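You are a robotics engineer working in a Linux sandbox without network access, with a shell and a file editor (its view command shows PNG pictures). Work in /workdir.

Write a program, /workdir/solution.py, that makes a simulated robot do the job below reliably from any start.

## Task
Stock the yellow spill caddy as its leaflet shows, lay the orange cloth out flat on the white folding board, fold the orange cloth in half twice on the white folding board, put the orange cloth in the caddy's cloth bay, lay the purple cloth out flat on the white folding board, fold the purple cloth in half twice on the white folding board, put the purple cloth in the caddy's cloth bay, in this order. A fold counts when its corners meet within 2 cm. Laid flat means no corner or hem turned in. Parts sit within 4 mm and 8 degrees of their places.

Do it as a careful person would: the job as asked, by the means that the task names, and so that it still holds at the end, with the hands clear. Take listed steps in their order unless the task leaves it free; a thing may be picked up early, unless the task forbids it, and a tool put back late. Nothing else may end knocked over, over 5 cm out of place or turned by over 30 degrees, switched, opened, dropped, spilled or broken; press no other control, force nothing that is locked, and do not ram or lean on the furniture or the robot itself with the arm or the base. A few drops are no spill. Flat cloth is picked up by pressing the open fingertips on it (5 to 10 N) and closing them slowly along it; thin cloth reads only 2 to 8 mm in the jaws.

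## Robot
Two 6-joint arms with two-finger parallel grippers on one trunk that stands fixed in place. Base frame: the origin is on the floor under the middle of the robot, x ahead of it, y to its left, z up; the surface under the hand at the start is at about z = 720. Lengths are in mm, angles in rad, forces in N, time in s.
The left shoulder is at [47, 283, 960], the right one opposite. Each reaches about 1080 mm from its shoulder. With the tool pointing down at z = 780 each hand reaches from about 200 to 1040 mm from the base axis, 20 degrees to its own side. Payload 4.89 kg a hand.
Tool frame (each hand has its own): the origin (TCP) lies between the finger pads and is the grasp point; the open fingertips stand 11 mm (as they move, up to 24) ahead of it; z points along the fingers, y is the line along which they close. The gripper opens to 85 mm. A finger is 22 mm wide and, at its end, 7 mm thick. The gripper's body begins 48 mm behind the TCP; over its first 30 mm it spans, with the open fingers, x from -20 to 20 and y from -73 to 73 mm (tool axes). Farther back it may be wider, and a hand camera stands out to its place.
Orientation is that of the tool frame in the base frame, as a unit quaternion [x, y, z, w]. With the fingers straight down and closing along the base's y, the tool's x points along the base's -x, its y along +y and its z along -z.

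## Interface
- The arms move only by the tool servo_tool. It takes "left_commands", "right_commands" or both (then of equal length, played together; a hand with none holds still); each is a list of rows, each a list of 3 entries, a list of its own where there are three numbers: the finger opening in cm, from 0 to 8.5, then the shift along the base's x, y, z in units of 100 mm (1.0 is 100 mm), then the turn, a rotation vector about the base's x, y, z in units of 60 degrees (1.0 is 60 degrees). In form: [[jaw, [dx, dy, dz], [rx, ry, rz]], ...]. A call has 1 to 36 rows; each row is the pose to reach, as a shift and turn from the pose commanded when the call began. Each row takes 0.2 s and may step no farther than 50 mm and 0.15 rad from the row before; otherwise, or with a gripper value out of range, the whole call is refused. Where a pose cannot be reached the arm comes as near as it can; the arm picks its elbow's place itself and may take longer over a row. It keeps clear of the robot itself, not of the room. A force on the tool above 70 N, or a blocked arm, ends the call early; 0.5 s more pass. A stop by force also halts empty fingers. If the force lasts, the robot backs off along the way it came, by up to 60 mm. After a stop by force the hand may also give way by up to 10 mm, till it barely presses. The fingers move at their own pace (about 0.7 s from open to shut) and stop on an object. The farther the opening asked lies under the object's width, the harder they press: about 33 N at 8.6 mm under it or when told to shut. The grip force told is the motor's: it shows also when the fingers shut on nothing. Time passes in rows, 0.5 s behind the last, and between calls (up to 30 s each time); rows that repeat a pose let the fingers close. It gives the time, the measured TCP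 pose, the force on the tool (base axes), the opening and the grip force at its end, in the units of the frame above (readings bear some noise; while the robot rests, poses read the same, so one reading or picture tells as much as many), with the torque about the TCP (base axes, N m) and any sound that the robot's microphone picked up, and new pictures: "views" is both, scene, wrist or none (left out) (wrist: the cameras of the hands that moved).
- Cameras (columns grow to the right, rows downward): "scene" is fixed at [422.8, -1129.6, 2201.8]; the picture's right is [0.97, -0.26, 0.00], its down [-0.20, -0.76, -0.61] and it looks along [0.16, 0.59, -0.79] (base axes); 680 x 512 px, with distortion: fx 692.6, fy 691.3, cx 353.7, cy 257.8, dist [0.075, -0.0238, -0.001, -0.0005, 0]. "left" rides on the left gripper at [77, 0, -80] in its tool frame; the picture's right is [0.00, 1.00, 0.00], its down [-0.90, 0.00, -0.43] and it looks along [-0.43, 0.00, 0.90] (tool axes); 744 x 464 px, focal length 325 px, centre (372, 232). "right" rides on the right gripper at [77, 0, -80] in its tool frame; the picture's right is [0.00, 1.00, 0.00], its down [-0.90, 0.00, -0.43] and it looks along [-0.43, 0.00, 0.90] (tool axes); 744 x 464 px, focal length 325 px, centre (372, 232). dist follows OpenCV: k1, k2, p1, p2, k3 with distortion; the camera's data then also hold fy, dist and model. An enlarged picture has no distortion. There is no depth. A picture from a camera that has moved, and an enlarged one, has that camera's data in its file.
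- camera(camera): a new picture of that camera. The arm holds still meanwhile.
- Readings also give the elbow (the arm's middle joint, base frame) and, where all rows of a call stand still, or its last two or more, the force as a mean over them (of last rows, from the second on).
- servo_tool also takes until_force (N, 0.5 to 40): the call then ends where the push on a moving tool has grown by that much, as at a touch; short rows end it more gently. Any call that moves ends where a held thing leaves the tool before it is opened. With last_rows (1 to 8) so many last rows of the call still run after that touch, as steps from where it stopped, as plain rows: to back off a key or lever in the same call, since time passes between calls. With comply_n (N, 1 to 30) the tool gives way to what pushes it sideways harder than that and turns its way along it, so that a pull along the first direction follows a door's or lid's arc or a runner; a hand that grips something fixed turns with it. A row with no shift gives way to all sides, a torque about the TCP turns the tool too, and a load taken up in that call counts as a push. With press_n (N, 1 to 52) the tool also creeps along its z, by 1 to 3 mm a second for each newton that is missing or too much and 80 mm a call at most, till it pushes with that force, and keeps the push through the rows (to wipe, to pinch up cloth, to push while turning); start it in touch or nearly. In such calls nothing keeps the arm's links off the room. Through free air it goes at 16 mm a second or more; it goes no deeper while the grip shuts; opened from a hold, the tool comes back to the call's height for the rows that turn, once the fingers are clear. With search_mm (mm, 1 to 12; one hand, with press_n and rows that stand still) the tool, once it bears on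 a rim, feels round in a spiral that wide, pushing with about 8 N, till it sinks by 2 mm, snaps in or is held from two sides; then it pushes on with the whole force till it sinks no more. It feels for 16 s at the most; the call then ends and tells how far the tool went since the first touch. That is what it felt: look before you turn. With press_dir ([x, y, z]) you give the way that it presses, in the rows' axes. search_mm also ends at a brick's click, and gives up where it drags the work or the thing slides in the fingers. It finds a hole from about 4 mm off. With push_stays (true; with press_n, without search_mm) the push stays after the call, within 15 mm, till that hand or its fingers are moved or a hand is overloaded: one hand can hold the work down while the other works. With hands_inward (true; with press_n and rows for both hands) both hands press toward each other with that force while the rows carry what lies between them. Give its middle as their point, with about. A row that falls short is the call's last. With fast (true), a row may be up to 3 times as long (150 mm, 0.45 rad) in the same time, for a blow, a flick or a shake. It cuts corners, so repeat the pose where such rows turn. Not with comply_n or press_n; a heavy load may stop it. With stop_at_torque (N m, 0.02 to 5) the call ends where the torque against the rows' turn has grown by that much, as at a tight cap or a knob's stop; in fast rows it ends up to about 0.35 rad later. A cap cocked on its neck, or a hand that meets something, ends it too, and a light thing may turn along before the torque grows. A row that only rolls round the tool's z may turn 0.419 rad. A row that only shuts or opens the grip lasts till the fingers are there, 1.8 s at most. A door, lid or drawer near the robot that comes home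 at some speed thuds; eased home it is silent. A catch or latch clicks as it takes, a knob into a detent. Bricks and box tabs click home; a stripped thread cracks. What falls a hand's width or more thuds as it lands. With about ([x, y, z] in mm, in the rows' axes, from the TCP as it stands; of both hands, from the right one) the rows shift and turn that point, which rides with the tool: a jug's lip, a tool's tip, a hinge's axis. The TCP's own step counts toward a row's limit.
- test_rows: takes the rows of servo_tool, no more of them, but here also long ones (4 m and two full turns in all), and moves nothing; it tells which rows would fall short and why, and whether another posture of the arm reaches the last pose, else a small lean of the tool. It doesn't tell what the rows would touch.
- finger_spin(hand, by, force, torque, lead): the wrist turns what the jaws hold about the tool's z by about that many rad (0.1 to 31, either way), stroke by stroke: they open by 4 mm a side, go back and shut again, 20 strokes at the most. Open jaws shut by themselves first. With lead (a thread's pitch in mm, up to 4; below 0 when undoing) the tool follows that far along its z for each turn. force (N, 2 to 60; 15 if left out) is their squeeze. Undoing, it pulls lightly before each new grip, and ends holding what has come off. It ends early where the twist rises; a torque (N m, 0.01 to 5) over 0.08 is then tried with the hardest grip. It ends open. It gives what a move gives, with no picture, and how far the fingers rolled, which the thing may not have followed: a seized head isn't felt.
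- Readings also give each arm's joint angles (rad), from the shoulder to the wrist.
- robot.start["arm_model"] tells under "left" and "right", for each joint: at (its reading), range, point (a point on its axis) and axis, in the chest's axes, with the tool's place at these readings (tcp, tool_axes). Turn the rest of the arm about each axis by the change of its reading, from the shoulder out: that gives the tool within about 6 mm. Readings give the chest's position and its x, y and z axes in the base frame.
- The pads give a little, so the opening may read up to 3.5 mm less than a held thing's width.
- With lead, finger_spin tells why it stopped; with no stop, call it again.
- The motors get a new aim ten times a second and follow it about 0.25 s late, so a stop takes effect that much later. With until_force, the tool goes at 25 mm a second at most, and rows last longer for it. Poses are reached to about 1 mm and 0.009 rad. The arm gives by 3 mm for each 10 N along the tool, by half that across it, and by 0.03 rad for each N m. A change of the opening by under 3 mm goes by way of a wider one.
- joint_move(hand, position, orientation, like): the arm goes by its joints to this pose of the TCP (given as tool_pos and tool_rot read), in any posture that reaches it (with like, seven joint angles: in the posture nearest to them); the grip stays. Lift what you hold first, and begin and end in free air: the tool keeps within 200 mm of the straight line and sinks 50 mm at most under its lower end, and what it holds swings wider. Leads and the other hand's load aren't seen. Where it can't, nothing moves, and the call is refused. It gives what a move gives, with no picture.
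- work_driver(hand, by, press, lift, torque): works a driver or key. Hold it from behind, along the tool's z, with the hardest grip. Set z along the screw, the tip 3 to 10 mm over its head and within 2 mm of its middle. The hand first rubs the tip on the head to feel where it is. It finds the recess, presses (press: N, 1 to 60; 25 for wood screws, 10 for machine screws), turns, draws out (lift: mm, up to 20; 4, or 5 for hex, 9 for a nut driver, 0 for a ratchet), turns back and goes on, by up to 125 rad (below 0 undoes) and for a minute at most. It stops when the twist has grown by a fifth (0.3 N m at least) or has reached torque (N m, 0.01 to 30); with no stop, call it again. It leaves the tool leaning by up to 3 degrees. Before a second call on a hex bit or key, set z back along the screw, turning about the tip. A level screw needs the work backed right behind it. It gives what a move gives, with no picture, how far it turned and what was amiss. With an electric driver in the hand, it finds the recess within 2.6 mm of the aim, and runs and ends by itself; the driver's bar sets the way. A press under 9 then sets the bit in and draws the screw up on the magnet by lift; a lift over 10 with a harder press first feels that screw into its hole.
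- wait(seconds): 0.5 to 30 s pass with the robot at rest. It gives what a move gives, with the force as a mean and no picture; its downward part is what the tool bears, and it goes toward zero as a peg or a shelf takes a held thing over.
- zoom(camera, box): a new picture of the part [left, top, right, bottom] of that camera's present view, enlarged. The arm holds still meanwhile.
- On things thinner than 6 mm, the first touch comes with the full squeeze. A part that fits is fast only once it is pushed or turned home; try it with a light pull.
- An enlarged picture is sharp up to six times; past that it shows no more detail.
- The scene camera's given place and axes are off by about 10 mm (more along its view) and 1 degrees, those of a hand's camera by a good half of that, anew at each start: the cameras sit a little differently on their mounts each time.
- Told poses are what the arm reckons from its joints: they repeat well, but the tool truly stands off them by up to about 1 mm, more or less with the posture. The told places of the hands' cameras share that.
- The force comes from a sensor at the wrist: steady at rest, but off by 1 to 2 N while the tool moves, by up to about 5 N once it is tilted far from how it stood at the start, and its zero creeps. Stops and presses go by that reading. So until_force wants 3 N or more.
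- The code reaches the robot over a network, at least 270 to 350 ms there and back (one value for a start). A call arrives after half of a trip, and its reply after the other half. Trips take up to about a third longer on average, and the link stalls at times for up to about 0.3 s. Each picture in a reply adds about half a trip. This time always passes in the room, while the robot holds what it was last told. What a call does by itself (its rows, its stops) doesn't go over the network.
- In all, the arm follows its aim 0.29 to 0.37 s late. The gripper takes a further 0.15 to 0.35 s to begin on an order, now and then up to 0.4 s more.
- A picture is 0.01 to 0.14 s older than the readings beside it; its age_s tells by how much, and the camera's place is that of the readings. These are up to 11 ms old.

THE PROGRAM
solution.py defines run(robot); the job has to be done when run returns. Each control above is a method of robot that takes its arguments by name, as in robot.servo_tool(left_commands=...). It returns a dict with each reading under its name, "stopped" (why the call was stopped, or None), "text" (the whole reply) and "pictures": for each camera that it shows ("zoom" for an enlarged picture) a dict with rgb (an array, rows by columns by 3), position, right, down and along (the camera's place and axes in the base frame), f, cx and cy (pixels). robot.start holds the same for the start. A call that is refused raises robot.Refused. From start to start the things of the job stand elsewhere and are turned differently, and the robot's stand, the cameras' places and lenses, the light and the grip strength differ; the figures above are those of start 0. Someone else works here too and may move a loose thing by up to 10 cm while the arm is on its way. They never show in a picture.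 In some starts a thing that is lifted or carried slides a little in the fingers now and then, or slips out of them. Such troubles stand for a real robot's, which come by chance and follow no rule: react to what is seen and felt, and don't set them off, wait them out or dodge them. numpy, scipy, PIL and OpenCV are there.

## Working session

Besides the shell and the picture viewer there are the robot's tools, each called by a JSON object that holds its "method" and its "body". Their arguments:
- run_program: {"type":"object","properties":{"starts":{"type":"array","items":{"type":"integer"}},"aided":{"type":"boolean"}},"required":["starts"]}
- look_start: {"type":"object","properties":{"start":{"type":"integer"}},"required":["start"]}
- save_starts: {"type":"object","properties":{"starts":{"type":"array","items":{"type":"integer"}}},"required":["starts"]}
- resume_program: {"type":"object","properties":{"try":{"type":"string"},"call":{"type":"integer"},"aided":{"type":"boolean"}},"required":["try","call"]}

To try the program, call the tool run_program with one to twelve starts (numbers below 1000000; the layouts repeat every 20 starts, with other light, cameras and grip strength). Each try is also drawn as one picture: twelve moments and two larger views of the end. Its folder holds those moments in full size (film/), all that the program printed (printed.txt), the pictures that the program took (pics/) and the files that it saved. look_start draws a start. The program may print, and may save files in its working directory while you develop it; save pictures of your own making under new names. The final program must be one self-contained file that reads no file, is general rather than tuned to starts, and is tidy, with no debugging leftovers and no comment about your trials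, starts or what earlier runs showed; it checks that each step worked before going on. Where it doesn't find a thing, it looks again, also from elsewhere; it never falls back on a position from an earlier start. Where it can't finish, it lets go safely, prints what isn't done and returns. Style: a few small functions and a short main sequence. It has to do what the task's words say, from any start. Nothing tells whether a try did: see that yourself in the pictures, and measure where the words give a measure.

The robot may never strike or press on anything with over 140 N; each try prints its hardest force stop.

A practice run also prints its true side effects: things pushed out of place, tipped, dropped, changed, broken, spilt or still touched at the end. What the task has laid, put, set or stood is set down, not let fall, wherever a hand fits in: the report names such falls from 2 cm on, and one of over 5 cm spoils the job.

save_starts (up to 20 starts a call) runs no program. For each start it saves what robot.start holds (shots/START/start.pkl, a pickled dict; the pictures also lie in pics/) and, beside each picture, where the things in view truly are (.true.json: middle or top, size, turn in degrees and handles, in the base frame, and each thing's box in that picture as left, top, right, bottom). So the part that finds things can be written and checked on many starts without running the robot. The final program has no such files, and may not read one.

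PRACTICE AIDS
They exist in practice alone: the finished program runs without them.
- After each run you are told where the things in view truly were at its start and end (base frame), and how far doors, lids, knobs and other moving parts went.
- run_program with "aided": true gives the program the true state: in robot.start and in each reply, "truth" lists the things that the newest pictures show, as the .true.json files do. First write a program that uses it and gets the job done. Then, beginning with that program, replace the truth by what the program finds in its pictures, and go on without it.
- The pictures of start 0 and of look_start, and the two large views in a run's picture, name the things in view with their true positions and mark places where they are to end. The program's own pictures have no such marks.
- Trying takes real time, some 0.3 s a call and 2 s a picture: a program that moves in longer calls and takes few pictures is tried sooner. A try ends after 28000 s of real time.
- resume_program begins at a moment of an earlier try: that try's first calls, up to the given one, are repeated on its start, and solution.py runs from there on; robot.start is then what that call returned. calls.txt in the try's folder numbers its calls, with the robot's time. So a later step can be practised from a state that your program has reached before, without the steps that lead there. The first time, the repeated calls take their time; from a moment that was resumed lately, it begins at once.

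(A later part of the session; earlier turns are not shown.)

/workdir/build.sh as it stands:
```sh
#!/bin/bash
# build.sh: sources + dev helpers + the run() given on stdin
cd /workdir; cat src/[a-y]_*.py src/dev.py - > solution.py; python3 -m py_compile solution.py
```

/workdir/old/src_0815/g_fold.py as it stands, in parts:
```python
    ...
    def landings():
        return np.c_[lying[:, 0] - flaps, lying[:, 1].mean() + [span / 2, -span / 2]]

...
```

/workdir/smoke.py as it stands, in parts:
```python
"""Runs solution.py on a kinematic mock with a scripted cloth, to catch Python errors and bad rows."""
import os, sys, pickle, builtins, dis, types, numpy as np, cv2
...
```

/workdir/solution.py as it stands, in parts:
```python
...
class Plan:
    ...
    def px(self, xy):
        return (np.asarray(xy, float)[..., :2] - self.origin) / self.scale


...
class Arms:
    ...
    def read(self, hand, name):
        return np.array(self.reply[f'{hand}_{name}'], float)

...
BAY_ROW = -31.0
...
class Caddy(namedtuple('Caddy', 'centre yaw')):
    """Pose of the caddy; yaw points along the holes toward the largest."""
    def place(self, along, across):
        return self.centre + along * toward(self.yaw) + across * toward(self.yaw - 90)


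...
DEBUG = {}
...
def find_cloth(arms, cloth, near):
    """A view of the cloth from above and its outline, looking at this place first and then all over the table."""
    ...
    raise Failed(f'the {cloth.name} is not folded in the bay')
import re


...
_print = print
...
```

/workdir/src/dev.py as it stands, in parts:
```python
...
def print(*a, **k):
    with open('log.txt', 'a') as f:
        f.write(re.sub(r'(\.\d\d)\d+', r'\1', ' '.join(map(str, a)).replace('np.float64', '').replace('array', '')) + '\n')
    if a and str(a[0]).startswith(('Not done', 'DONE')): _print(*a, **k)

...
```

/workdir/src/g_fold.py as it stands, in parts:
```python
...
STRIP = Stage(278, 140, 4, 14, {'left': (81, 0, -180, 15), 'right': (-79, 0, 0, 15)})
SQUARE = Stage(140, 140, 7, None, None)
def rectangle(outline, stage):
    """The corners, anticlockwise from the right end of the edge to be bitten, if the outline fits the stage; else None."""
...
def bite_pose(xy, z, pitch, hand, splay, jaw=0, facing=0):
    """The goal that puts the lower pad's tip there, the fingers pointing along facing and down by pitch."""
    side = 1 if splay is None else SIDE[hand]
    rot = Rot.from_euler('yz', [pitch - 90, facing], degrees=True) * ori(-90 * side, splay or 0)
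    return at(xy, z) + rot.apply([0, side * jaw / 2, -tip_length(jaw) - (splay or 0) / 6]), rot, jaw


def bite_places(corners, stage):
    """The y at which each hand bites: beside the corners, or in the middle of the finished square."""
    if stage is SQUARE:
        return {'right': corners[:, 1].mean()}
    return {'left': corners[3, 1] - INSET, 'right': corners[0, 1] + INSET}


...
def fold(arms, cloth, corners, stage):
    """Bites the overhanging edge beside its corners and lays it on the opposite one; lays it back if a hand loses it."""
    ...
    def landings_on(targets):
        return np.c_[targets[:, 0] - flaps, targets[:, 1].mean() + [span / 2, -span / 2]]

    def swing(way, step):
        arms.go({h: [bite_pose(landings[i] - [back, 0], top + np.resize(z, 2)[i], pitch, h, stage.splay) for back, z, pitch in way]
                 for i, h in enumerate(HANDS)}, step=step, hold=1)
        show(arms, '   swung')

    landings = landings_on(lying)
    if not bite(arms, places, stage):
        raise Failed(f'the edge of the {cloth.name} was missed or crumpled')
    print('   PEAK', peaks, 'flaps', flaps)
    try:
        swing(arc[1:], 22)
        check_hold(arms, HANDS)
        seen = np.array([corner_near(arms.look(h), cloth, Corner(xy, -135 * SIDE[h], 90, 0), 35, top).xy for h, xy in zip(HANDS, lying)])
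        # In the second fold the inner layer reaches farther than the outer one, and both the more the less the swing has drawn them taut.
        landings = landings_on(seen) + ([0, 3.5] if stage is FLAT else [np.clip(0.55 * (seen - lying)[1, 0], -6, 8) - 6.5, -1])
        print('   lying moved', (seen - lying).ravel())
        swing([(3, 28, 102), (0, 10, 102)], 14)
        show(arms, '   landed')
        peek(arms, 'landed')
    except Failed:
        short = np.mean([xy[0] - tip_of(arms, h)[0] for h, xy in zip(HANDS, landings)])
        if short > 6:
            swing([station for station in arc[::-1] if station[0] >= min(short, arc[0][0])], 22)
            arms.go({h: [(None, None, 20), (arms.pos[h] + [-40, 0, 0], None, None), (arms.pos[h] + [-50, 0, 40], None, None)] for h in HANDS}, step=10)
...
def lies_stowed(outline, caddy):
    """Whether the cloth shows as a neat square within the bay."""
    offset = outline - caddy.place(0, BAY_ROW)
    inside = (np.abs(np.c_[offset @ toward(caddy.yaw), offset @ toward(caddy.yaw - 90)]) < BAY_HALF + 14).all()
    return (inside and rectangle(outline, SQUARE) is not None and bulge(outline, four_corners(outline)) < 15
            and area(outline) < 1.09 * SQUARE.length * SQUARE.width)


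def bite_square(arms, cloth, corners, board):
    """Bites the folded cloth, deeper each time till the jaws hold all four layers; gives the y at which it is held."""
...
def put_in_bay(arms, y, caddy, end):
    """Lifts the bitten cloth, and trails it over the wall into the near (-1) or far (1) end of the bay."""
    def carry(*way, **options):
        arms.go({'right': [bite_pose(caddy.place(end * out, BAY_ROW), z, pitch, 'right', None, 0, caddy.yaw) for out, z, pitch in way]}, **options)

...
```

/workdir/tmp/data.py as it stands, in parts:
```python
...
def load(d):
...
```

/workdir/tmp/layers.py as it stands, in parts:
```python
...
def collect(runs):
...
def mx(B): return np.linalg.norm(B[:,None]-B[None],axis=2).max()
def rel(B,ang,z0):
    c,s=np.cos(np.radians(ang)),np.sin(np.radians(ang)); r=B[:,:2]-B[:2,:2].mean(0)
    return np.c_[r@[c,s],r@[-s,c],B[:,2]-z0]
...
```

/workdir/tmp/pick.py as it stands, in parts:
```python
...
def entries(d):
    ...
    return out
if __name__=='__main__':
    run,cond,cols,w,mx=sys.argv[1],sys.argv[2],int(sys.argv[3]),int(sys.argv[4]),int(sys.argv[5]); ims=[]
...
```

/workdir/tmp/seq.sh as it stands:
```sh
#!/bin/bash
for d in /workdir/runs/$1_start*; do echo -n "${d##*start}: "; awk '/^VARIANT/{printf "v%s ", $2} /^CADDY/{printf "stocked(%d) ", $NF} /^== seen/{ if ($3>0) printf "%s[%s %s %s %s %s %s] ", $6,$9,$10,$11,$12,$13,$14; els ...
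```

View /workdir/tmp/m.png

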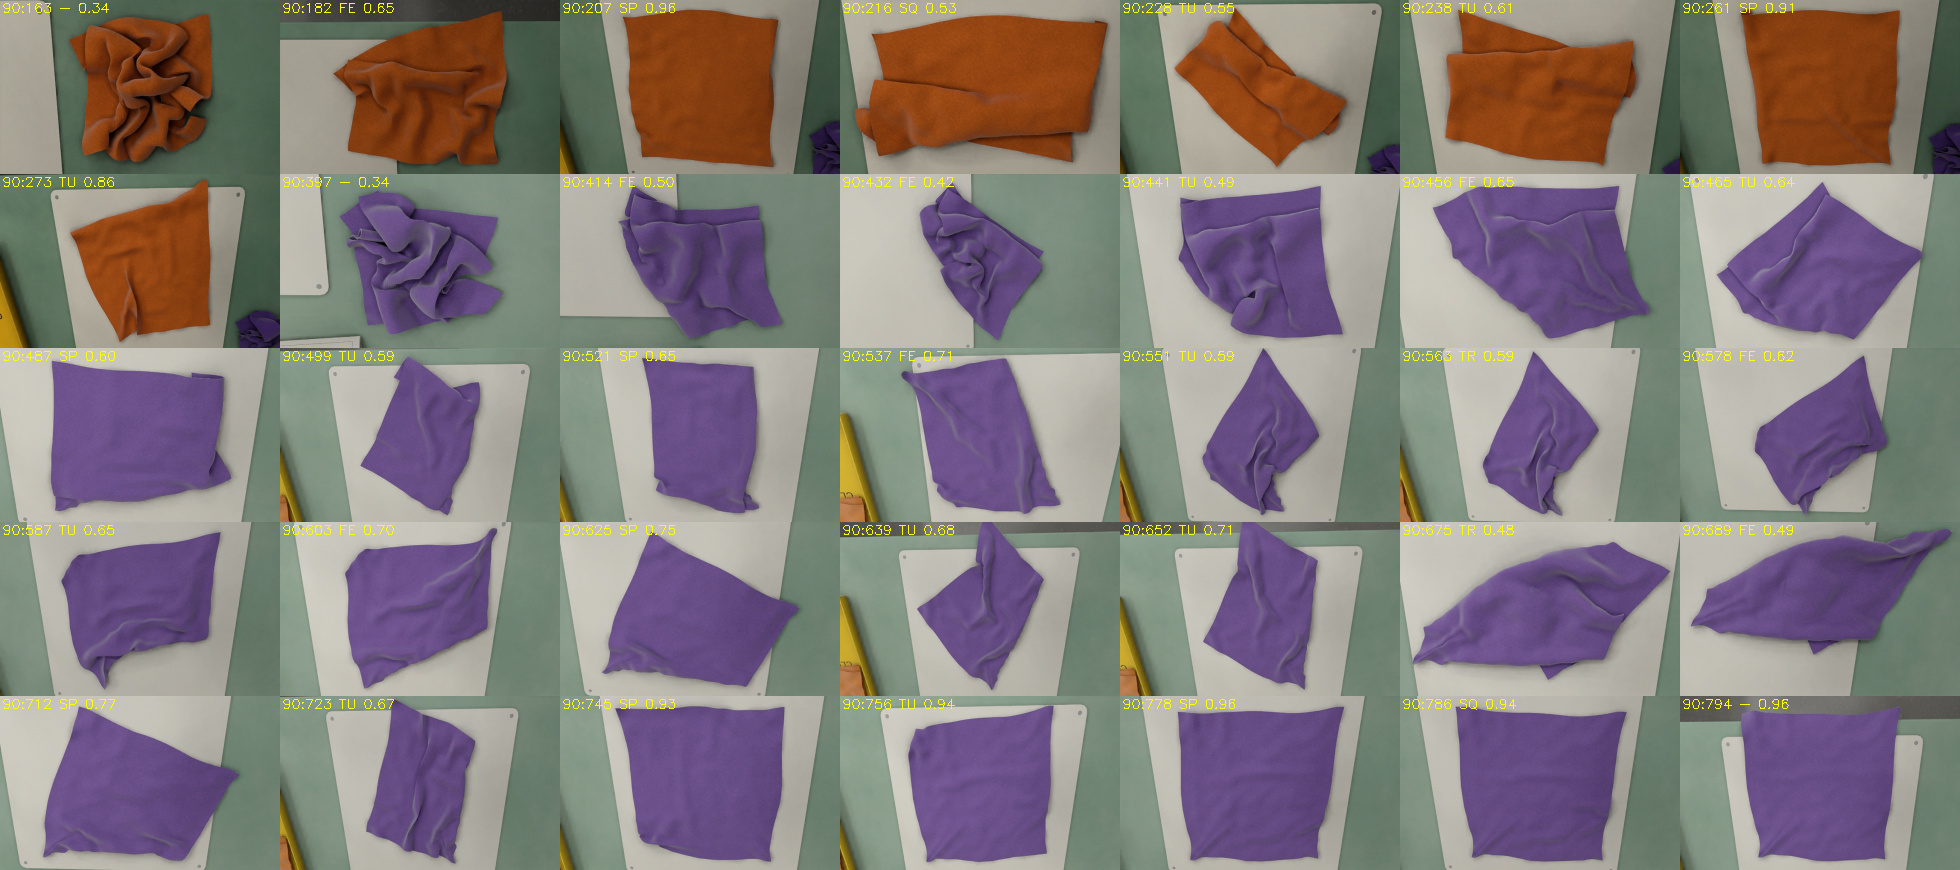

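```bash
cd /workdir && cat > tmp/flop.py <<'EOF'
import sys; sys.path.insert(0,'tmp')
from layers import *
for r in collect(sys.argv[1:]):
    if 'bay' in r:
        print(r['s'],'P' if r['P'] else 'O','edge',round(mx(r['edge'])),' | '.join('%3d %s'%(mx(c),np.round(np.linalg.norm(c-np.median(c,0),axis=1)).astype(int)) for c in r['carry'][:4]),'bay',round(mx(r['bay'])))
EOF
python3 tmp/flop.py 075; python3 - <<'EOF'
import sys; sys.path.insert(0,'/workdir/tmp')
import os; os.chdir('/workdir')
from layers import *
for r in collect(['074','075']):
    f=r['front']; print(r['s'],'P' if r['P'] else 'O','len R %.0f L %.0f'%(f[1,0]-f[0,0],f[2,0]-f[3,0]),'w near %.0f far %.0f'%(f[3,1]-f[0,1],f[2,1]-f[1,1]),'dy %.0f'%(f[[1,2],1].mean()-f[[0,3],1].mean()),'mv',r['mv'].ravel().round(),'L1..4 x',rel(r['f2'],0,723)[:,0].round(),'pre',(r['pre2'][1]-r['pre2'][0])[:2],(r['pre2'][2]-r['pre2'][3])[:2],'land',(r['land'][2:,0]-r['f2'][:2,0].mean()).round())
EOF
```

```text
81 O edge 20  25 [14  6  5 12] |  33 [20  7  7 15] |  23 [14 11  4 10] |  14 [7 9 2 7] bay 21
81 P edge 15  64 [54  6  7 14] |  20 [17  2  6  4] |  22 [18  2  5  4] |  20 [17  2  5  3] bay 22
82 O edge 16  25 [13  5  7 13] |  21 [ 9  6  6 14] |  18 [10  8  6 10] |  15 [7 8 6 9] bay 20
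82 P edge 18  12 [ 3  2  2 10] |  16 [ 5  3  2 13] |  13 [ 5  2  3 10] |  17 [ 8  3  4 10] bay 12
83 O edge 11  49 [31 12 10 19] |  27 [18  5  4 12] |  18 [13  4  3  9] |  19 [12  5  3 11] bay 11
83 P edge 15  21 [11  9 10 12] |  22 [13  9 10  9] |  25 [16  8 10  8] |  15 [11  4  5  4] bay 21
84 O edge 12  19 [11  2  5  9] |  15 [8 3 4 9] |  15 [8 3 6 9] |  11 [7 3 4 7] bay 13
84 P edge 16  19 [ 3  4  4 17] |  20 [ 2  4  4 19] |  20 [ 2  3  3 19] |  18 [ 3  5  3 16] bay 10
85 O edge 10  62 [38 22 26 25] |  29 [14 11 14 15] |  21 [12  7 10  7] |  11 [5 3 6 6] bay 14
85 P edge 23  40 [12 13 17 27] |  23 [ 8  8 10 17] |  22 [ 9  8 11 16] |  19 [ 8  7 12 13] bay 17
86 O edge 15  50 [27 15 19 24] |  36 [19  9 12 19] |  23 [11  6  9 14] |  14 [ 7  5  4 13] bay 17
86 P edge 18  62 [16 14 17 48] |  20 [ 2  3  4 17] |  18 [ 2  3  6 14] |  17 [ 1  4  3 15] bay 16
87 O edge 18  31 [20  6  8 12] |  32 [19  9 10 16] |  26 [15  9  9 12] |  13 [8 6 4 8] bay 18
88 O edge 16  63 [42  5  5 22] |  42 [23  3  3 20] |  33 [17  3  3 18] |  29 [15  3  3 16] bay 16
88 P edge 16  22 [ 5  4  8 18] |  17 [ 4  5  7 12] |  16 [ 5  5  7 10] |  15 [3 6 8 9] bay 16
89 O edge 16  58 [14 10  9 45] |  44 [27  8  7 20] |  81 [78  7  7  6] |  80 [76  7  8  6] bay 81
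90 O edge 20  54 [27  8  2 29] |  36 [15  3  2 25] |  20 [12  7  2 13] |  17 [12  7  4 10] bay 22
91 O edge 21  22 [13 10  7 10] |  19 [13 12  5  7] |  17 [10 12  5  7] |  15 [ 8 12  4  6] bay 23
91 P edge 14  23 [ 5  3  6 20] |  25 [ 6  5  9 20] |  16 [ 2  2  4 14] |  13 [ 5  3  8 10] bay 12
92 O edge 16  27 [17  5  9 12] |  35 [21  5  8 17] |  24 [15  7  6 12] |  15 [10  6  6  7] bay 18
92 P edge 10  25 [20  4  7  7] |  12 [9 5 4 6] |  12 [9 5 4 6] |  15 [ 8  6  3 10] bay 18
69 O len R 279 L 289 w near 138 far 140 dy 3 mv [-6.  3. -3.  4.] L1..4 x [-2.  2.  9. -1.] pre [ 5 -5] [ 2 -2] land [-24. -24.]
69 O len R 278 L 279 w near 137 far 137 dy -13 mv [-6.  1.  6.  2.] L1..4 x [  0.   0.   2. -12.] pre [0 2] [-3  0] land [-25. -26.]
70 O len R 280 L 285 w near 135 far 138 dy -25 mv [-8.  5.  8.  1.] L1..4 x [ -1.   1. -10. -14.] pre [3 7] [-3 -2] land [-28. -28.]
70 P len R 276 L 286 w near 129 far 124 dy 13 mv [ 9. -6. -6. -5.] L1..4 x [ 0. -0. -6.  0.] pre [ 3 -2] [ 6 -2] land [-16. -14.]
71 O len R 282 L 281 w near 135 far 138 dy -20 mv [-7.  6. 10.  3.] L1..4 x [-1.  1. -2. -8.] pre [3 4] [-3 -4] land [-24. -25.]
71 P len R 287 L 285 w near 140 far 137 dy 12 mv [ 1.  6. -4.  2.] L1..4 x [-6.  6.  4.  8.] pre [11  1] [ 6 -9] land [-12. -10.]
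72 O len R 281 L 282 w near 136 far 136 dy -20 mv [-2.  8. 11.  9.] L1..4 x [-1.  1. -2. -8.] pre [5 4] [-2 -7] land [-21. -22.]
72 O len R 279 L 279 w near 134 far 137 dy -16 mv [-2.  2.  7. 10.] L1..4 x [-1.  1.  4. -6.] pre [ 1 -8] [-6 -8] land [-22. -23.]
73 O len R 269 L 284 w near 136 far 136 dy -27 mv [-12.   4.  10.  -5.] L1..4 x [ -2.   2.   0. -10.] pre [6 6] [-4 -3] land [-26. -26.]
73 P len R 284 L 284 w near 135 far 139 dy 5 mv [ 1. -1. -8.  0.] L1..4 x [-0.  0.  8. -4.] pre [3 5] [ 0 -3] land [-26. -26.]
74 O len R 283 L 285 w near 137 far 136 dy -17 mv [-5.  6.  8.  0.] L1..4 x [-0.  0. -4. -6.] pre [1 1] [-2 -7] land [-22. -24.]
74 P len R 285 L 288 w near 135 far 137 dy -9 mv [-6. -4.  0.  5.] L1..4 x [-1.  1. -2. -6.] pre [ 1 -3] [  2 -12] land [-26. -24.]
75 O len R 279 L 286 w near 137 far 139 dy 0 mv [-4.  3. -2.  4.] L1..4 x [-0.  0. -2. -2.] pre [ 0 -2] [3 6] land [-18. -18.]
75 P len R 283 L 290 w near 140 far 136 dy 10 mv [ 7. -4. -8. -4.] L1..4 x [0. 0. 5. 1.] pre [1 3] [-4 -2] land [-44. -44.]
76 O len R 281 L 282 w near 133 far 137 dy 20 mv [ 6.  1. -8. -2.] L1..4 x [-3.  3. 10.  5.] pre [7 2] [ 6 -2] land [-24. -24.]
76 P len R 283 L 283 w near 140 far 137 dy 9 mv [ 6.  2. -5.  3.] L1..4 x [-2.  2.  4. 14.] pre [ 6 -1] [  7 -12] land [-10. -10.]
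77 O len R 279 L 286 w near 133 far 140 dy 3 mv [-1.  2.  1.  7.] L1..4 x [-0.  0. 10.  8.] pre [ 1 -7] [ 0 -6] land [-14. -16.]
77 O len R 275 L 285 w near 137 far 134 dy -27 mv [-12.  -0.  14.   3.] L1..4 x [-6.  6.  2.  1.] pre [10 -6] [ 1 -1] land [-19. -19.]
78 O len R 282 L 283 w near 136 far 138 dy -24 mv [-6.  4. 10.  0.] L1..4 x [  0.  -0.  -2. -14.] pre [-1  4] [-3 -1] land [-26. -26.]
78 P len R 282 L 286 w near 140 far 138 dy 8 mv [-1.  5. -3.  6.] L1..4 x [-1.  1.  8.  2.] pre [ 2 -3] [ 2 -5] land [-24. -24.]
79 O len R 278 L 282 w near 137 far 139 dy -27 mv [-4.  6. 14.  2.] L1..4 x [ -1.   1.   3. -11.] pre [2 6] [-3 -4] land [-21. -22.]
79 P len R 283 L 289 w near 120 far 136 dy -24 mv [-6. -1. 11.  6.] L1..4 x [ 1. -1. -3. -9.] pre [-1 -4] [0 1] land [-22. -22.]
80 O len R 279 L 288 w near 132 far 138 dy 1 mv [-4. -1. -3.  4.] L1..4 x [ 0.  0.  6. -8.] pre [  1 -10] [1 1] land [-27. -28.]
80 P len R 284 L 286 w near 121 far 134 dy -4 mv [-6. -2. -3.  6.] L1..4 x [ 2. -2.  5. -6.] pre [-4 -3] [-7 -3] land [-25. -27.]
81 O len R 279 L 286 w near 135 far 138 dy -29 mv [-11.   3.   9.  -0.] L1..4 x [ -0.   0.  -4. -12.] pre [2 9] [-1 -1] land [-26. -28.]
81 P len R 283 L 284 w near 139 far 138 dy 3 mv [-5. 12. -2. 12.] L1..4 x [-4.  4.  5.  1.] pre [7 0] [ 7 -9] land [-27. -26.]
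82 O len R 278 L 283 w near 135 far 134 dy -21 mv [-3.  5. 11. -4.] L1..4 x [-1.  1.  3. -9.] pre [2 5] [-3 -2] land [-17. -18.]
82 P len R 282 L 287 w near 137 far 137 dy -17 mv [-6. -1.  8.  7.] L1..4 x [  1.  -1.  -5. -12.] pre [-3 -2] [-2 -2] land [-20. -20.]
83 O len R 284 L 288 w near 135 far 140 dy 13 mv [11. -0. -2.  4.] L1..4 x [-3.  3.  6.  3.] pre [ 5 -5] [ 7 -4] land [-28. -28.]
83 P len R 279 L 287 w near 138 far 138 dy -1 mv [-2.  2. -1.  6.] L1..4 x [-2.  2.  6.  0.] pre [ 5 -5] [ 1 -7] land [-20. -20.]
84 O len R 277 L 282 w near 136 far 136 dy -22 mv [-4.  7. 18.  4.] L1..4 x [ 0.  0.  2. -5.] pre [0 2] [-1 -3] land [-13. -14.]
84 P len R 281 L 284 w near 137 far 136 dy -21 mv [-6.  4. 14.  9.] L1..4 x [ 1. -1.  2. -8.] pre [0 3] [-3  2] land [-19. -20.]
85 O len R 279 L 283 w near 136 far 137 dy -23 mv [-5.  4. 13.  3.] L1..4 x [-2.  2.  4. -6.] pre [3 0] [0 0] land [-16. -18.]
85 P len R 284 L 286 w near 133 far 137 dy -15 mv [-10.   1.   6.   6.] L1..4 x [ -2.   2.  -6. -14.] pre [ 2 -8] [ -3 -11] land [-24. -24.]
86 O len R 280 L 281 w near 134 far 136 dy -30 mv [-7.  5. 12.  6.] L1..4 x [-2.  2.  4. -8.] pre [4 5] [-2 -1] land [-20. -20.]
86 P len R 281 L 284 w near 126 far 138 dy -14 mv [-5. -2.  4.  9.] L1..4 x [  1.  -1.   3. -13.] pre [-2 -3] [-4 -4] land [-22. -23.]
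87 O len R 274 L 283 w near 136 far 130 dy -22 mv [-3.  6. 11. -4.] L1..4 x [ -2.   2.  -2. -10.] pre [5 6] [ 0 -3] land [-18. -18.]
88 O len R 281 L 287 w near 136 far 138 dy 1 mv [-5.  4. -4.  3.] L1..4 x [-2.  2.  4.  6.] pre [2 0] [5 0] land [-26. -24.]
88 P len R 281 L 287 w near 131 far 134 dy -19 mv [-5. -1. 10.  5.] L1..4 x [-2.  2. -6. -6.] pre [3 1] [-4 -9] land [-22. -22.]
89 O len R 284 L 287 w near 136 far 138 dy 16 mv [ 8. -4. -6. -1.] L1..4 x [-4.  4. 13.  6.] pre [ 9 -3] [ 4 -4] land [-21. -21.]
90 O len R 278 L 282 w near 139 far 142 dy -12 mv [-4. -4.  6.  5.] L1..4 x [ -2.   2.   2. -10.] pre [ 6 -7] [-2 -1] land [-22. -24.]
91 O len R 283 L 282 w near 135 far 132 dy -20 mv [-8.  6.  2.  6.] L1..4 x [ -2.   2. -12. -14.] pre [7 9] [ 3 -3] land [-34. -34.]
91 P len R 282 L 287 w near 125 far 137 dy -25 mv [-9.  2. 14.  9.] L1..4 x [ 0.  0. -2. -7.] pre [ 0 -2] [ 1 -8] land [-24. -24.]
92 O len R 276 L 283 w near 136 far 130 dy -20 mv [-1.  4. 10. -5.] L1..4 x [-2.  2.  4. -6.] pre [6 6] [-2 -3] land [-16. -16.]
92 P len R 281 L 285 w near 132 far 140 dy 9 mv [ 4.  2. -3.  3.] L1..4 x [-4.  4.  3.  0.] pre [11 -2] [ 5 -2] land [-25. -24.]
```

```bash
cd /workdir && cat > tmp/shape.py <<'EOF'
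import sys,glob,json,re,numpy as np,cv2
sys.path.insert(0,'tmp')
from pick import entries
G={}; exec(open('solution.py').read().split('import re\n')[0],G)
def view_of(e):
    j=json.load(open(e['f'][:-4]+'.json')); j=j.get('camera',j)
    j['rgb']=cv2.imread(e['f'])[...,::-1]
    cal=[l for l in e['L'] if l.startswith('CAL')][0]
    v=[np.array([float(x) for x in m.split(',')]) for m in re.findall(r'\(\[([^\]]*)\]\)',cal)]
    return G['View'](j,v[0],v[2])
if __name__=='__main__':
    ims=[]
    for s in sys.argv[2:]:
        E=entries(f'runs/{sys.argv[1]}_start{s[:-1]}'); E=[e for e in E if e['purple']==(s[-1]=='P')]
        k=[i for i,e in enumerate(E) if e['m']=='FOLDED'][0]; row=[]
        for e in E[k-3:k+3]:
            p=G['Plan'](view_of(e),[750,30],210,725,1.3); im=np.uint8(np.clip(p.rgb[...,::-1],0,1)**0.7*255).copy()
            for y in range(-110,200,140): cv2.line(im,(0,int(p.px([0,y])[1])),(400,int(p.px([0,y])[1])),(0,255,0),1)
            cv2.putText(im,'%s %s %s'%(s,e['m'][:2],e['tag']),(2,12),0,0.45,(0,255,255),1); row.append(im)
        ims.append(np.hstack(row))
    cv2.imwrite('tmp/m.png',np.vstack(ims))
EOF
cat runs/075_start85/pics/$(ls runs/075_start85/pics | grep zoom.json | head -1); python3 tmp/shape.py 075 85O 86O 83O 84P
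```

```text
{"position": [671.6, 321.9, 1263.7], "right": [-0.0003, 1.0, -0.0009], "down": [0.9383, 0.0006, 0.3459], "along": [0.3459, -0.0007, -0.9383], "f": 1107.3, "cx": 383.9, "cy": 562.9, "age_s": 0.105}Traceback (most recent call last):
  File "/workdir/tmp/shape.py", line 17, in <module>
    p=G['Plan'](view_of(e),[750,30],210,725,1.3); im=np.uint8(np.clip(p.rgb[...,::-1],0,1)**0.7*255).copy()
                ~~~~~~~^^^
  File "/workdir/tmp/shape.py", line 10, in view_of
    return G['View'](j,v[0],v[2])
                            ~^^^
IndexError: list index out of range
```

View /workdir/tmp/m.png

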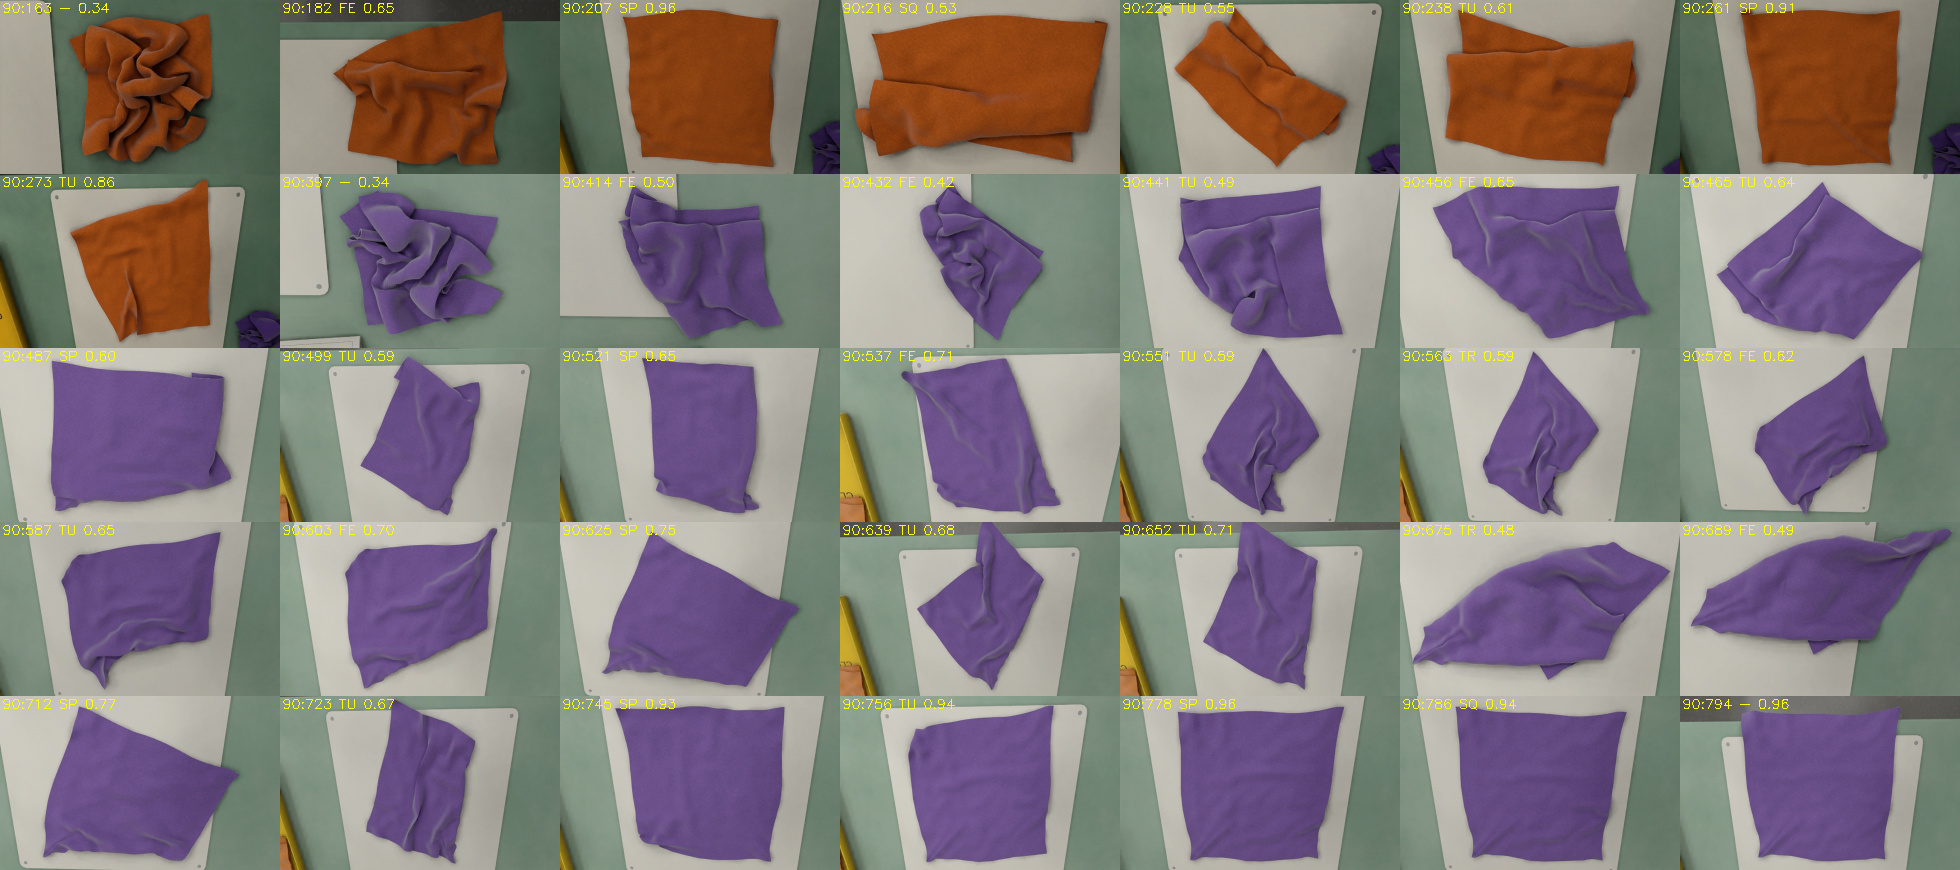

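```bash
cd /workdir && grep CAL runs/075_start85/log.txt; python3 - <<'EOF'
s=open('tmp/shape.py').read()
s=s.replace("re.findall(r'\\(\\[([^\\]]*)\\]\\)',cal)","re.findall(r\"': \\(?\\[([^\\]]*)\\]\",cal)").replace("return G['View'](j,v[0],v[2])","return G['View'](j,v[0])")
open('tmp/shape.py','w').write(s)
EOF
python3 tmp/shape.py 075 85O 86O 83O 84P
```

```text
CAL [785.5  29.7] {'left': ([-0.9,  0.3, -0.4,  0. ,  0.2, -0.1]), 'right': ([-7. ,  2.2, -5.5,  0.1, -0.7, -0.3])} {'left': ([1.1, 1.1, 1.1], dtype=float32), 'right': ([1.4, 1.4, 1.5], dtype=float32)} /workdir/runs/075_start85
```

View /workdir/tmp/m.png

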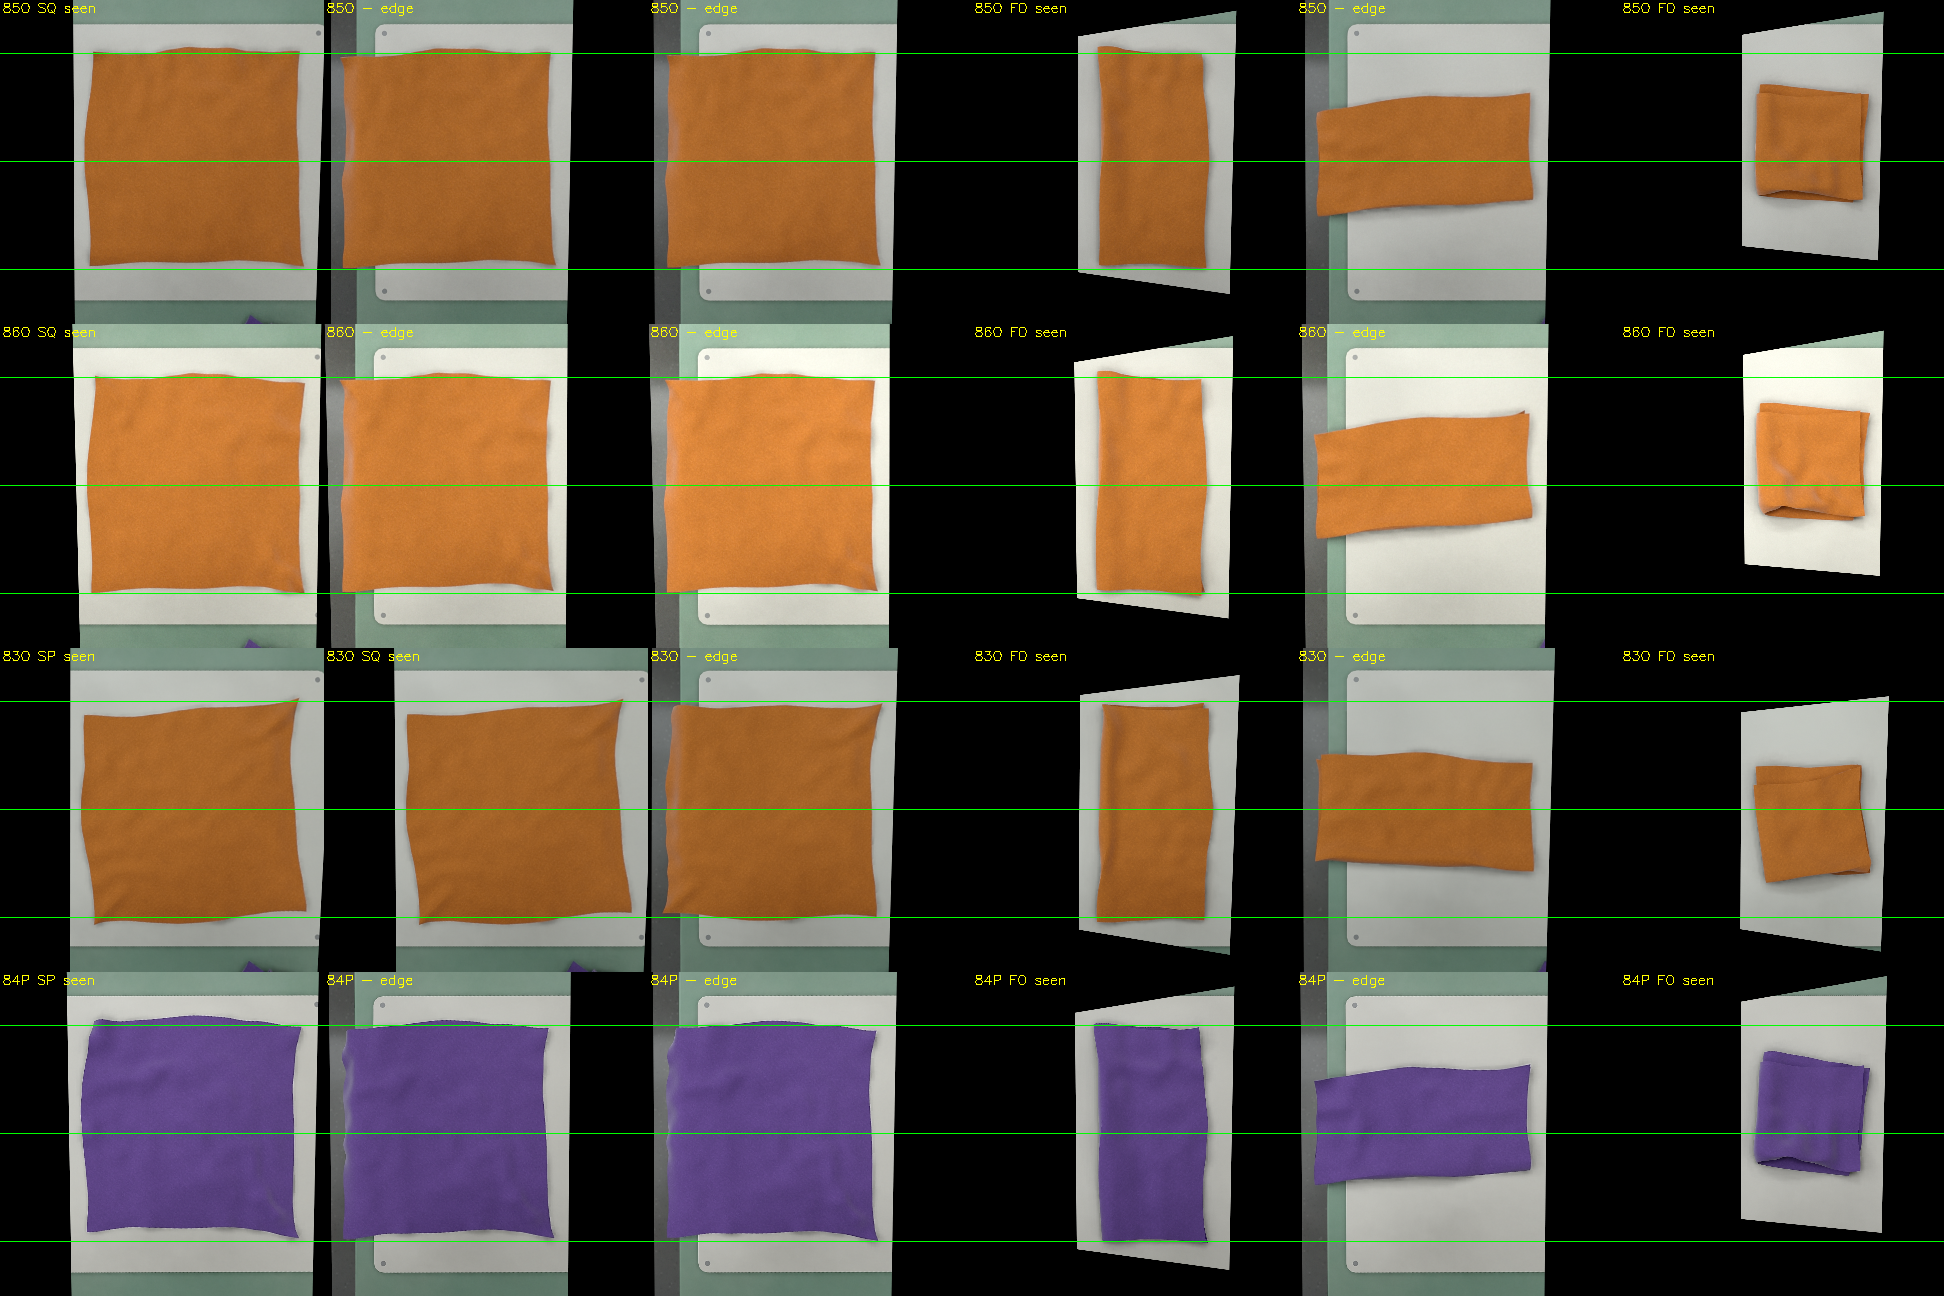

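```bash
cd /workdir && for r in $(ls runs | cut -d_ -f1 | sort -u | tail -14); do d=$(ls -d runs/${r}_* | head -1); echo "$r n=$(ls -d runs/${r}_* | wc -l) $(grep -h "peak" $d/solution.py | grep -v '#' | grep -v "arc =\|print" | tr -s ' ' | cut -c1-170 | tr '\n' '|')"; done
```

```text
062 n=1 def peak(score):| score, spot, yaw = max(((*peak(match(arrows, caddy_shape(yaw, scale))), yaw) for yaw in caddy.yaw + turns),| score, spot = peak(-match(slopes(yellowness(plan.rgb), 0.012, 1.5), round_shape((tube.radius + 1.2) / 0.4)))| score, spot = peak(scores)|
063 n=1 def peak(score):| score, spot, yaw = max(((*peak(match(arrows, caddy_shape(yaw, scale))), yaw) for yaw in caddy.yaw + turns),| score, spot = peak(-match(slopes(yellowness(plan.rgb), 0.012, 1.5), round_shape((tube.radius + 1.2) / 0.4)))| score, spot = peak(scores)|
064 n=1 def peak(score):| score, spot, yaw = max(((*peak(match(arrows, caddy_shape(yaw, scale))), yaw) for yaw in caddy.yaw + turns),| score, spot = peak(-match(slopes(yellowness(plan.rgb), 0.012, 1.5), round_shape((tube.radius + 1.2) / 0.4)))| score, spot = peak(scores)|
065 n=1 def peak(score):| score, spot, yaw = max(((*peak(match(arrows, caddy_shape(yaw, scale))), yaw) for yaw in caddy.yaw + turns),| score, spot = peak(-match(slopes(yellowness(plan.rgb), 0.012, 1.5), round_shape((tube.radius + 1.2) / 0.4)))| score, spot = peak(scores)|
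066 n=1 def peak(score):| score, spot, yaw = max(((*peak(match(arrows, caddy_shape(yaw, scale))), yaw) for yaw in caddy.yaw + turns),| score, spot = peak(-match(slopes(yellowness(plan.rgb), 0.012, 1.5), round_shape((tube.radius + 1.2) / 0.4)))| score, spot = peak(scores)|
067 n=1 def peak(score):| score, spot, yaw = max(((*peak(match(arrows, caddy_shape(yaw, scale))), yaw) for yaw in caddy.yaw + turns),| score, spot = peak(-match(slopes(yellowness(plan.rgb), 0.012, 1.5), round_shape((tube.radius + 1.2) / 0.4)))| score, spot = peak(scores)|
068 n=1 def peak(score):| score, spot, yaw = max(((*peak(match(arrows, caddy_shape(yaw, scale))), yaw) for yaw in caddy.yaw + turns),| score, spot = peak(-match(slopes(yellowness(plan.rgb), 0.012, 1.5), round_shape((tube.radius + 1.2) / 0.4)))| score, spot = peak(scores)|
069 n=12 def peak(score):| score, spot, yaw = max(((*peak(match(arrows, caddy_shape(yaw, scale))), yaw) for yaw in caddy.yaw + turns),| score, spot = peak(-match(slopes(yellowness(plan.rgb), 0.012, 1.5), round_shape((tube.radius + 1.2) / 0.4)))| score, spot = peak(scores)|
070 n=1 def peak(score):| score, spot, yaw = max(((*peak(match(arrows, caddy_shape(yaw, scale))), yaw) for yaw in caddy.yaw + turns),| score, spot = peak(-match(slopes(yellowness(plan.rgb), 0.012, 1.5), round_shape((tube.radius + 1.2) / 0.4)))| score, spot = peak(scores)| peaks = np.minimum(lying[:, 0] - near[:, 0], CLOTH_SIZE) / 2 - flaps + DEBUG.get('peak', 14)| swing(*way, (115, peaks, 82), (58, 100, 94), (28, 62, 100), step=22)| peaks += short / 2| way = [(28, 62, 100), (58, 100, 94)] + [(115, peaks, 82), (170, 100, 65)] * int(short.min() < -3)| swing((58, 100, 94), (115, peaks, 82), (193, 76, 55), (230, 25, 35), (248, 8, 30), step=22)|
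071 n=1 def peak(score):| score, spot, yaw = max(((*peak(match(arrows, caddy_shape(yaw, scale))), yaw) for yaw in caddy.yaw + turns),| score, spot = peak(-match(slopes(yellowness(plan.rgb), 0.012, 1.5), round_shape((tube.radius + 1.2) / 0.4)))| score, spot = peak(scores)| peaks = (lying[:, 0] - near) / 2 - flaps + DEBUG.get('peak', 13)|
072 n=12 def peak(score):| score, spot, yaw = max(((*peak(match(arrows, caddy_shape(yaw, scale))), yaw) for yaw in caddy.yaw + turns),| score, spot = peak(-match(slopes(yellowness(plan.rgb), 0.012, 1.5), round_shape((tube.radius + 1.2) / 0.4)))| score, spot = peak(scores)| peaks = (lying[:, 0] - near) / 2 - flaps + DEBUG.get('peak', 13)|
073 n=1 def peak(score):| score, spot, yaw = max(((*peak(match(arrows, caddy_shape(yaw, scale))), yaw) for yaw in caddy.yaw + turns),| score, spot = peak(-match(slopes(yellowness(plan.rgb), 0.012, 1.5), round_shape((tube.radius + 1.2) / 0.4)))| score, spot = peak(scores)| peaks = (lying[:, 0] - near) / 2 - flaps + DEBUG.get('peak', 13)|
074 n=12 def peak(score):| score, spot, yaw = max(((*peak(match(arrows, caddy_shape(yaw, scale))), yaw) for yaw in caddy.yaw + turns),| score, spot = peak(-match(slopes(yellowness(plan.rgb), 0.012, 1.5), round_shape((tube.radius + 1.2) / 0.4)))| score, spot = peak(scores)| peaks = (lying[:, 0] - near) / 2 - flaps + DEBUG.get('peak', 13)|
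075 n=12 def peak(score):| score, spot, yaw = max(((*peak(match(arrows, caddy_shape(yaw, scale))), yaw) for yaw in caddy.yaw + turns),| score, spot = peak(-match(slopes(yellowness(plan.rgb), 0.012, 1.5), round_shape((tube.radius + 1.2) / 0.4)))| score, spot = peak(scores)| peaks = (lying[:, 0] - near) / 2 - flaps + 13|
```

```bash
cd /workdir && cat res.sh; cat tmp/t5.txt; grep -n "CAL\|CADDY\|front\|bitten\|FOLDED" runs/075_start81/log.txt | head -12 | cut -c1-250; t=$(grep bitten runs/075_start81/log.txt | sed -n 2p | sed 's/.*t=\([0-9]*\).*/\1/'); awk -v t=$t '{for(i=1;i<=NF;i++) if($i+0>t-16 && $i+0<t+3 && $i ~ /\./){print substr($0,1,120); break}}' runs/075_start81/calls.txt | head -20; nproc; uptime
```

```text
#!/bin/bash
# res.sh calfile cloth_index < body
(echo; echo "def run(robot):"; echo "    arms = Arms(robot); board = np.array([785., 30]); cloth = CLOTHS[$2]; DEBUG['cloth'] = cloth.name"; cat tmp/$1; cat -) | ./build.sh
    DEBUG.update(over=85, cap=arms.reply['time'] + 150, stage=STRIP, near=board)
    try:
        stow_cloth(arms, cloth, board, locate_caddy(arms), 1)
    except Failed as e:
        print('FAILED', e)
2:CAL [783.5  30. ] {'left': ([-5.5,  2.2, -5.6,  0.4,  0.3,  0.3]), 'right': ([ 2.8, -2.4,  5. ,  0.7,  0.3,  0.1])} {'left': ([1.1, 1.1, 1.1], dtype=float32), 'right': ([1.3, 1.3, 1.4], dtype=float32)} /workdir/runs/075_start81
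58:CADDY Caddy(centre=([ 841.5, -415.4]), yaw=(-2.60)) 293.6
104:   front [ 560.3 -105.9  830.8 -108.7  836.   169.9  561.2  169.5]
105:   bitten t=440.5 l [556 151 732] F[0 5 1] w2.0 g28; r [555 -87 733] F[-2  5 -1] w2.0 g28; 
116:   FOLDED
125:   front [559.9 -37.5 839.2 -67.8 847.6  69.7 561.6  97.4]
126:   bitten t=500.3 l [554  84 734] F[-1  5  0] w2.4 g28; r [554 -25 734] F[-3  4  0] w2.4 g28; 
137:   FOLDED
146:   front [564.3 -37.4 702.6 -35.3 693.4 107.  564.3  94.5]
152:   front [558.5 -35.2 697.2 -33.4 687.5 108.8 558.5  96.1]
153:   bitten t=602.1 r [556  34 734] F[-2  5  2] w4.4 g28; 
239:   front [ 559.9 -103.2  840.7 -104.   836.8  165.6  561.6  164.9]
231 486.5 s servo_tool
232 486.9 s camera
233 487.7 s zoom
234 492.1 s servo_tool
235 492.5 s camera
236 493.1 s camera
237 496.1 s servo_tool
238 500.3 s servo_tool
2
 10:51:05 up 16:51,  0 users,  load average: 0.00, 0.00, 0.00
```

```bash
cd /workdir && python3 - <<'EOF'
p='src/g_fold.py'; s=open(p).read()
def rep(a,b):
    global s
    assert s.count(a)==1,(s.count(a),a)
    s=s.replace(a,b)
rep("/ 2 - flaps + 13","/ 2 - flaps + DEBUG.get('peak', 13)")
rep("bite_pose(landings[i] - [back, 0], top","bite_pose(landings[i] - [back, DEBUG.get('blend', 0) * back / 243 * (landings[i, 1] - places[h])], top")
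rep("    landings = landings_on(lying)\n","    landings = landings_on(lying) + DEBUG.get('lead', 0)\n")
rep("[np.clip(0.55 * (seen - lying)[1, 0], -6, 8) - 6.5, -1])","DEBUG.get('corr', [-6, 0]))")
rep("        return {'right': corners[:, 1].mean()}","        return {'right': corners[:, 1].mean() + DEBUG.get('aside', 0)}")
rep("caddy.place(end * out, BAY_ROW), z","caddy.place(end * out, BAY_ROW - DEBUG.get('aside', 0)), z")
open(p,'w').write(s)
EOF
cat > tmp/cal81.txt <<'EOF'
    arms.mount = {'left': np.array([-5.5,  2.2, -5.6,  0.4,  0.3,  0.3]), 'right': np.array([ 2.8, -2.4,  5. ,  0.7,  0.3,  0.1])}
    arms.gain = {'left': np.array([1.1, 1.1, 1.1]), 'right': np.array([1.3, 1.3, 1.4])}
    arms.jaw = {'left': 50, 'right': 50}
    corners = np.array([559.9, -37.5, 839.2, -67.8, 847.6, 69.7, 561.6, 97.4]).reshape(4, 2)
    def report(tag):
        c = np.array(DEBUG['true']['own_corners'])
        _print(tag, c.astype(int).tolist(), 'max', round(np.linalg.norm(c[:, None] - c[None], axis=2).max(), 1))
EOF
cat > tmp/f2.sh <<'EOF'
#!/bin/bash
# f2.sh "DEBUG settings" [carry]
cd /workdir
(echo "    DEBUG.update($1)"; cat <<'EOT'
    fold(arms, cloth, corners, STRIP)
    _print([l for l in open('log.txt') if 'lying moved' in l][-1].strip())
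    view, outline = find_cloth(arms, cloth, board); report('F2')
EOT
if [ -n "$2" ]; then cat <<'EOT'
    caddy = Caddy(np.array([841.5, -415.4]), -2.6)
    put_in_bay(arms, bite_square(arms, cloth, np.roll(rectangle(outline, SQUARE), 2, axis=0), board), caddy, DEBUG.get('end', 1))
    view, outline = find_cloth(arms, cloth, caddy.place(80 * DEBUG.get('end', 1), BAY_ROW)); report('BAY')
    _print(lies_stowed(outline, caddy))
EOT
fi) | ./res.sh cal81.txt 0
EOF
chmod +x tmp/f2.sh; tmp/f2.sh "blend=1, corr=[-3, 0]"; tail -12 solution.py
```

```text
    arms = Arms(robot); board = np.array([785., 30]); cloth = CLOTHS[0]; DEBUG['cloth'] = cloth.name
    arms.mount = {'left': np.array([-5.5,  2.2, -5.6,  0.4,  0.3,  0.3]), 'right': np.array([ 2.8, -2.4,  5. ,  0.7,  0.3,  0.1])}
    arms.gain = {'left': np.array([1.1, 1.1, 1.1]), 'right': np.array([1.3, 1.3, 1.4])}
    arms.jaw = {'left': 50, 'right': 50}
    corners = np.array([559.9, -37.5, 839.2, -67.8, 847.6, 69.7, 561.6, 97.4]).reshape(4, 2)
    def report(tag):
        c = np.array(DEBUG['true']['own_corners'])
        _print(tag, c.astype(int).tolist(), 'max', round(np.linalg.norm(c[:, None] - c[None], axis=2).max(), 1))
    DEBUG.update(blend=1, corr=[-3, 0])
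    fold(arms, cloth, corners, STRIP)
    _print([l for l in open('log.txt') if 'lying moved' in l][-1].strip())
    view, outline = find_cloth(arms, cloth, board); report('F2')
```

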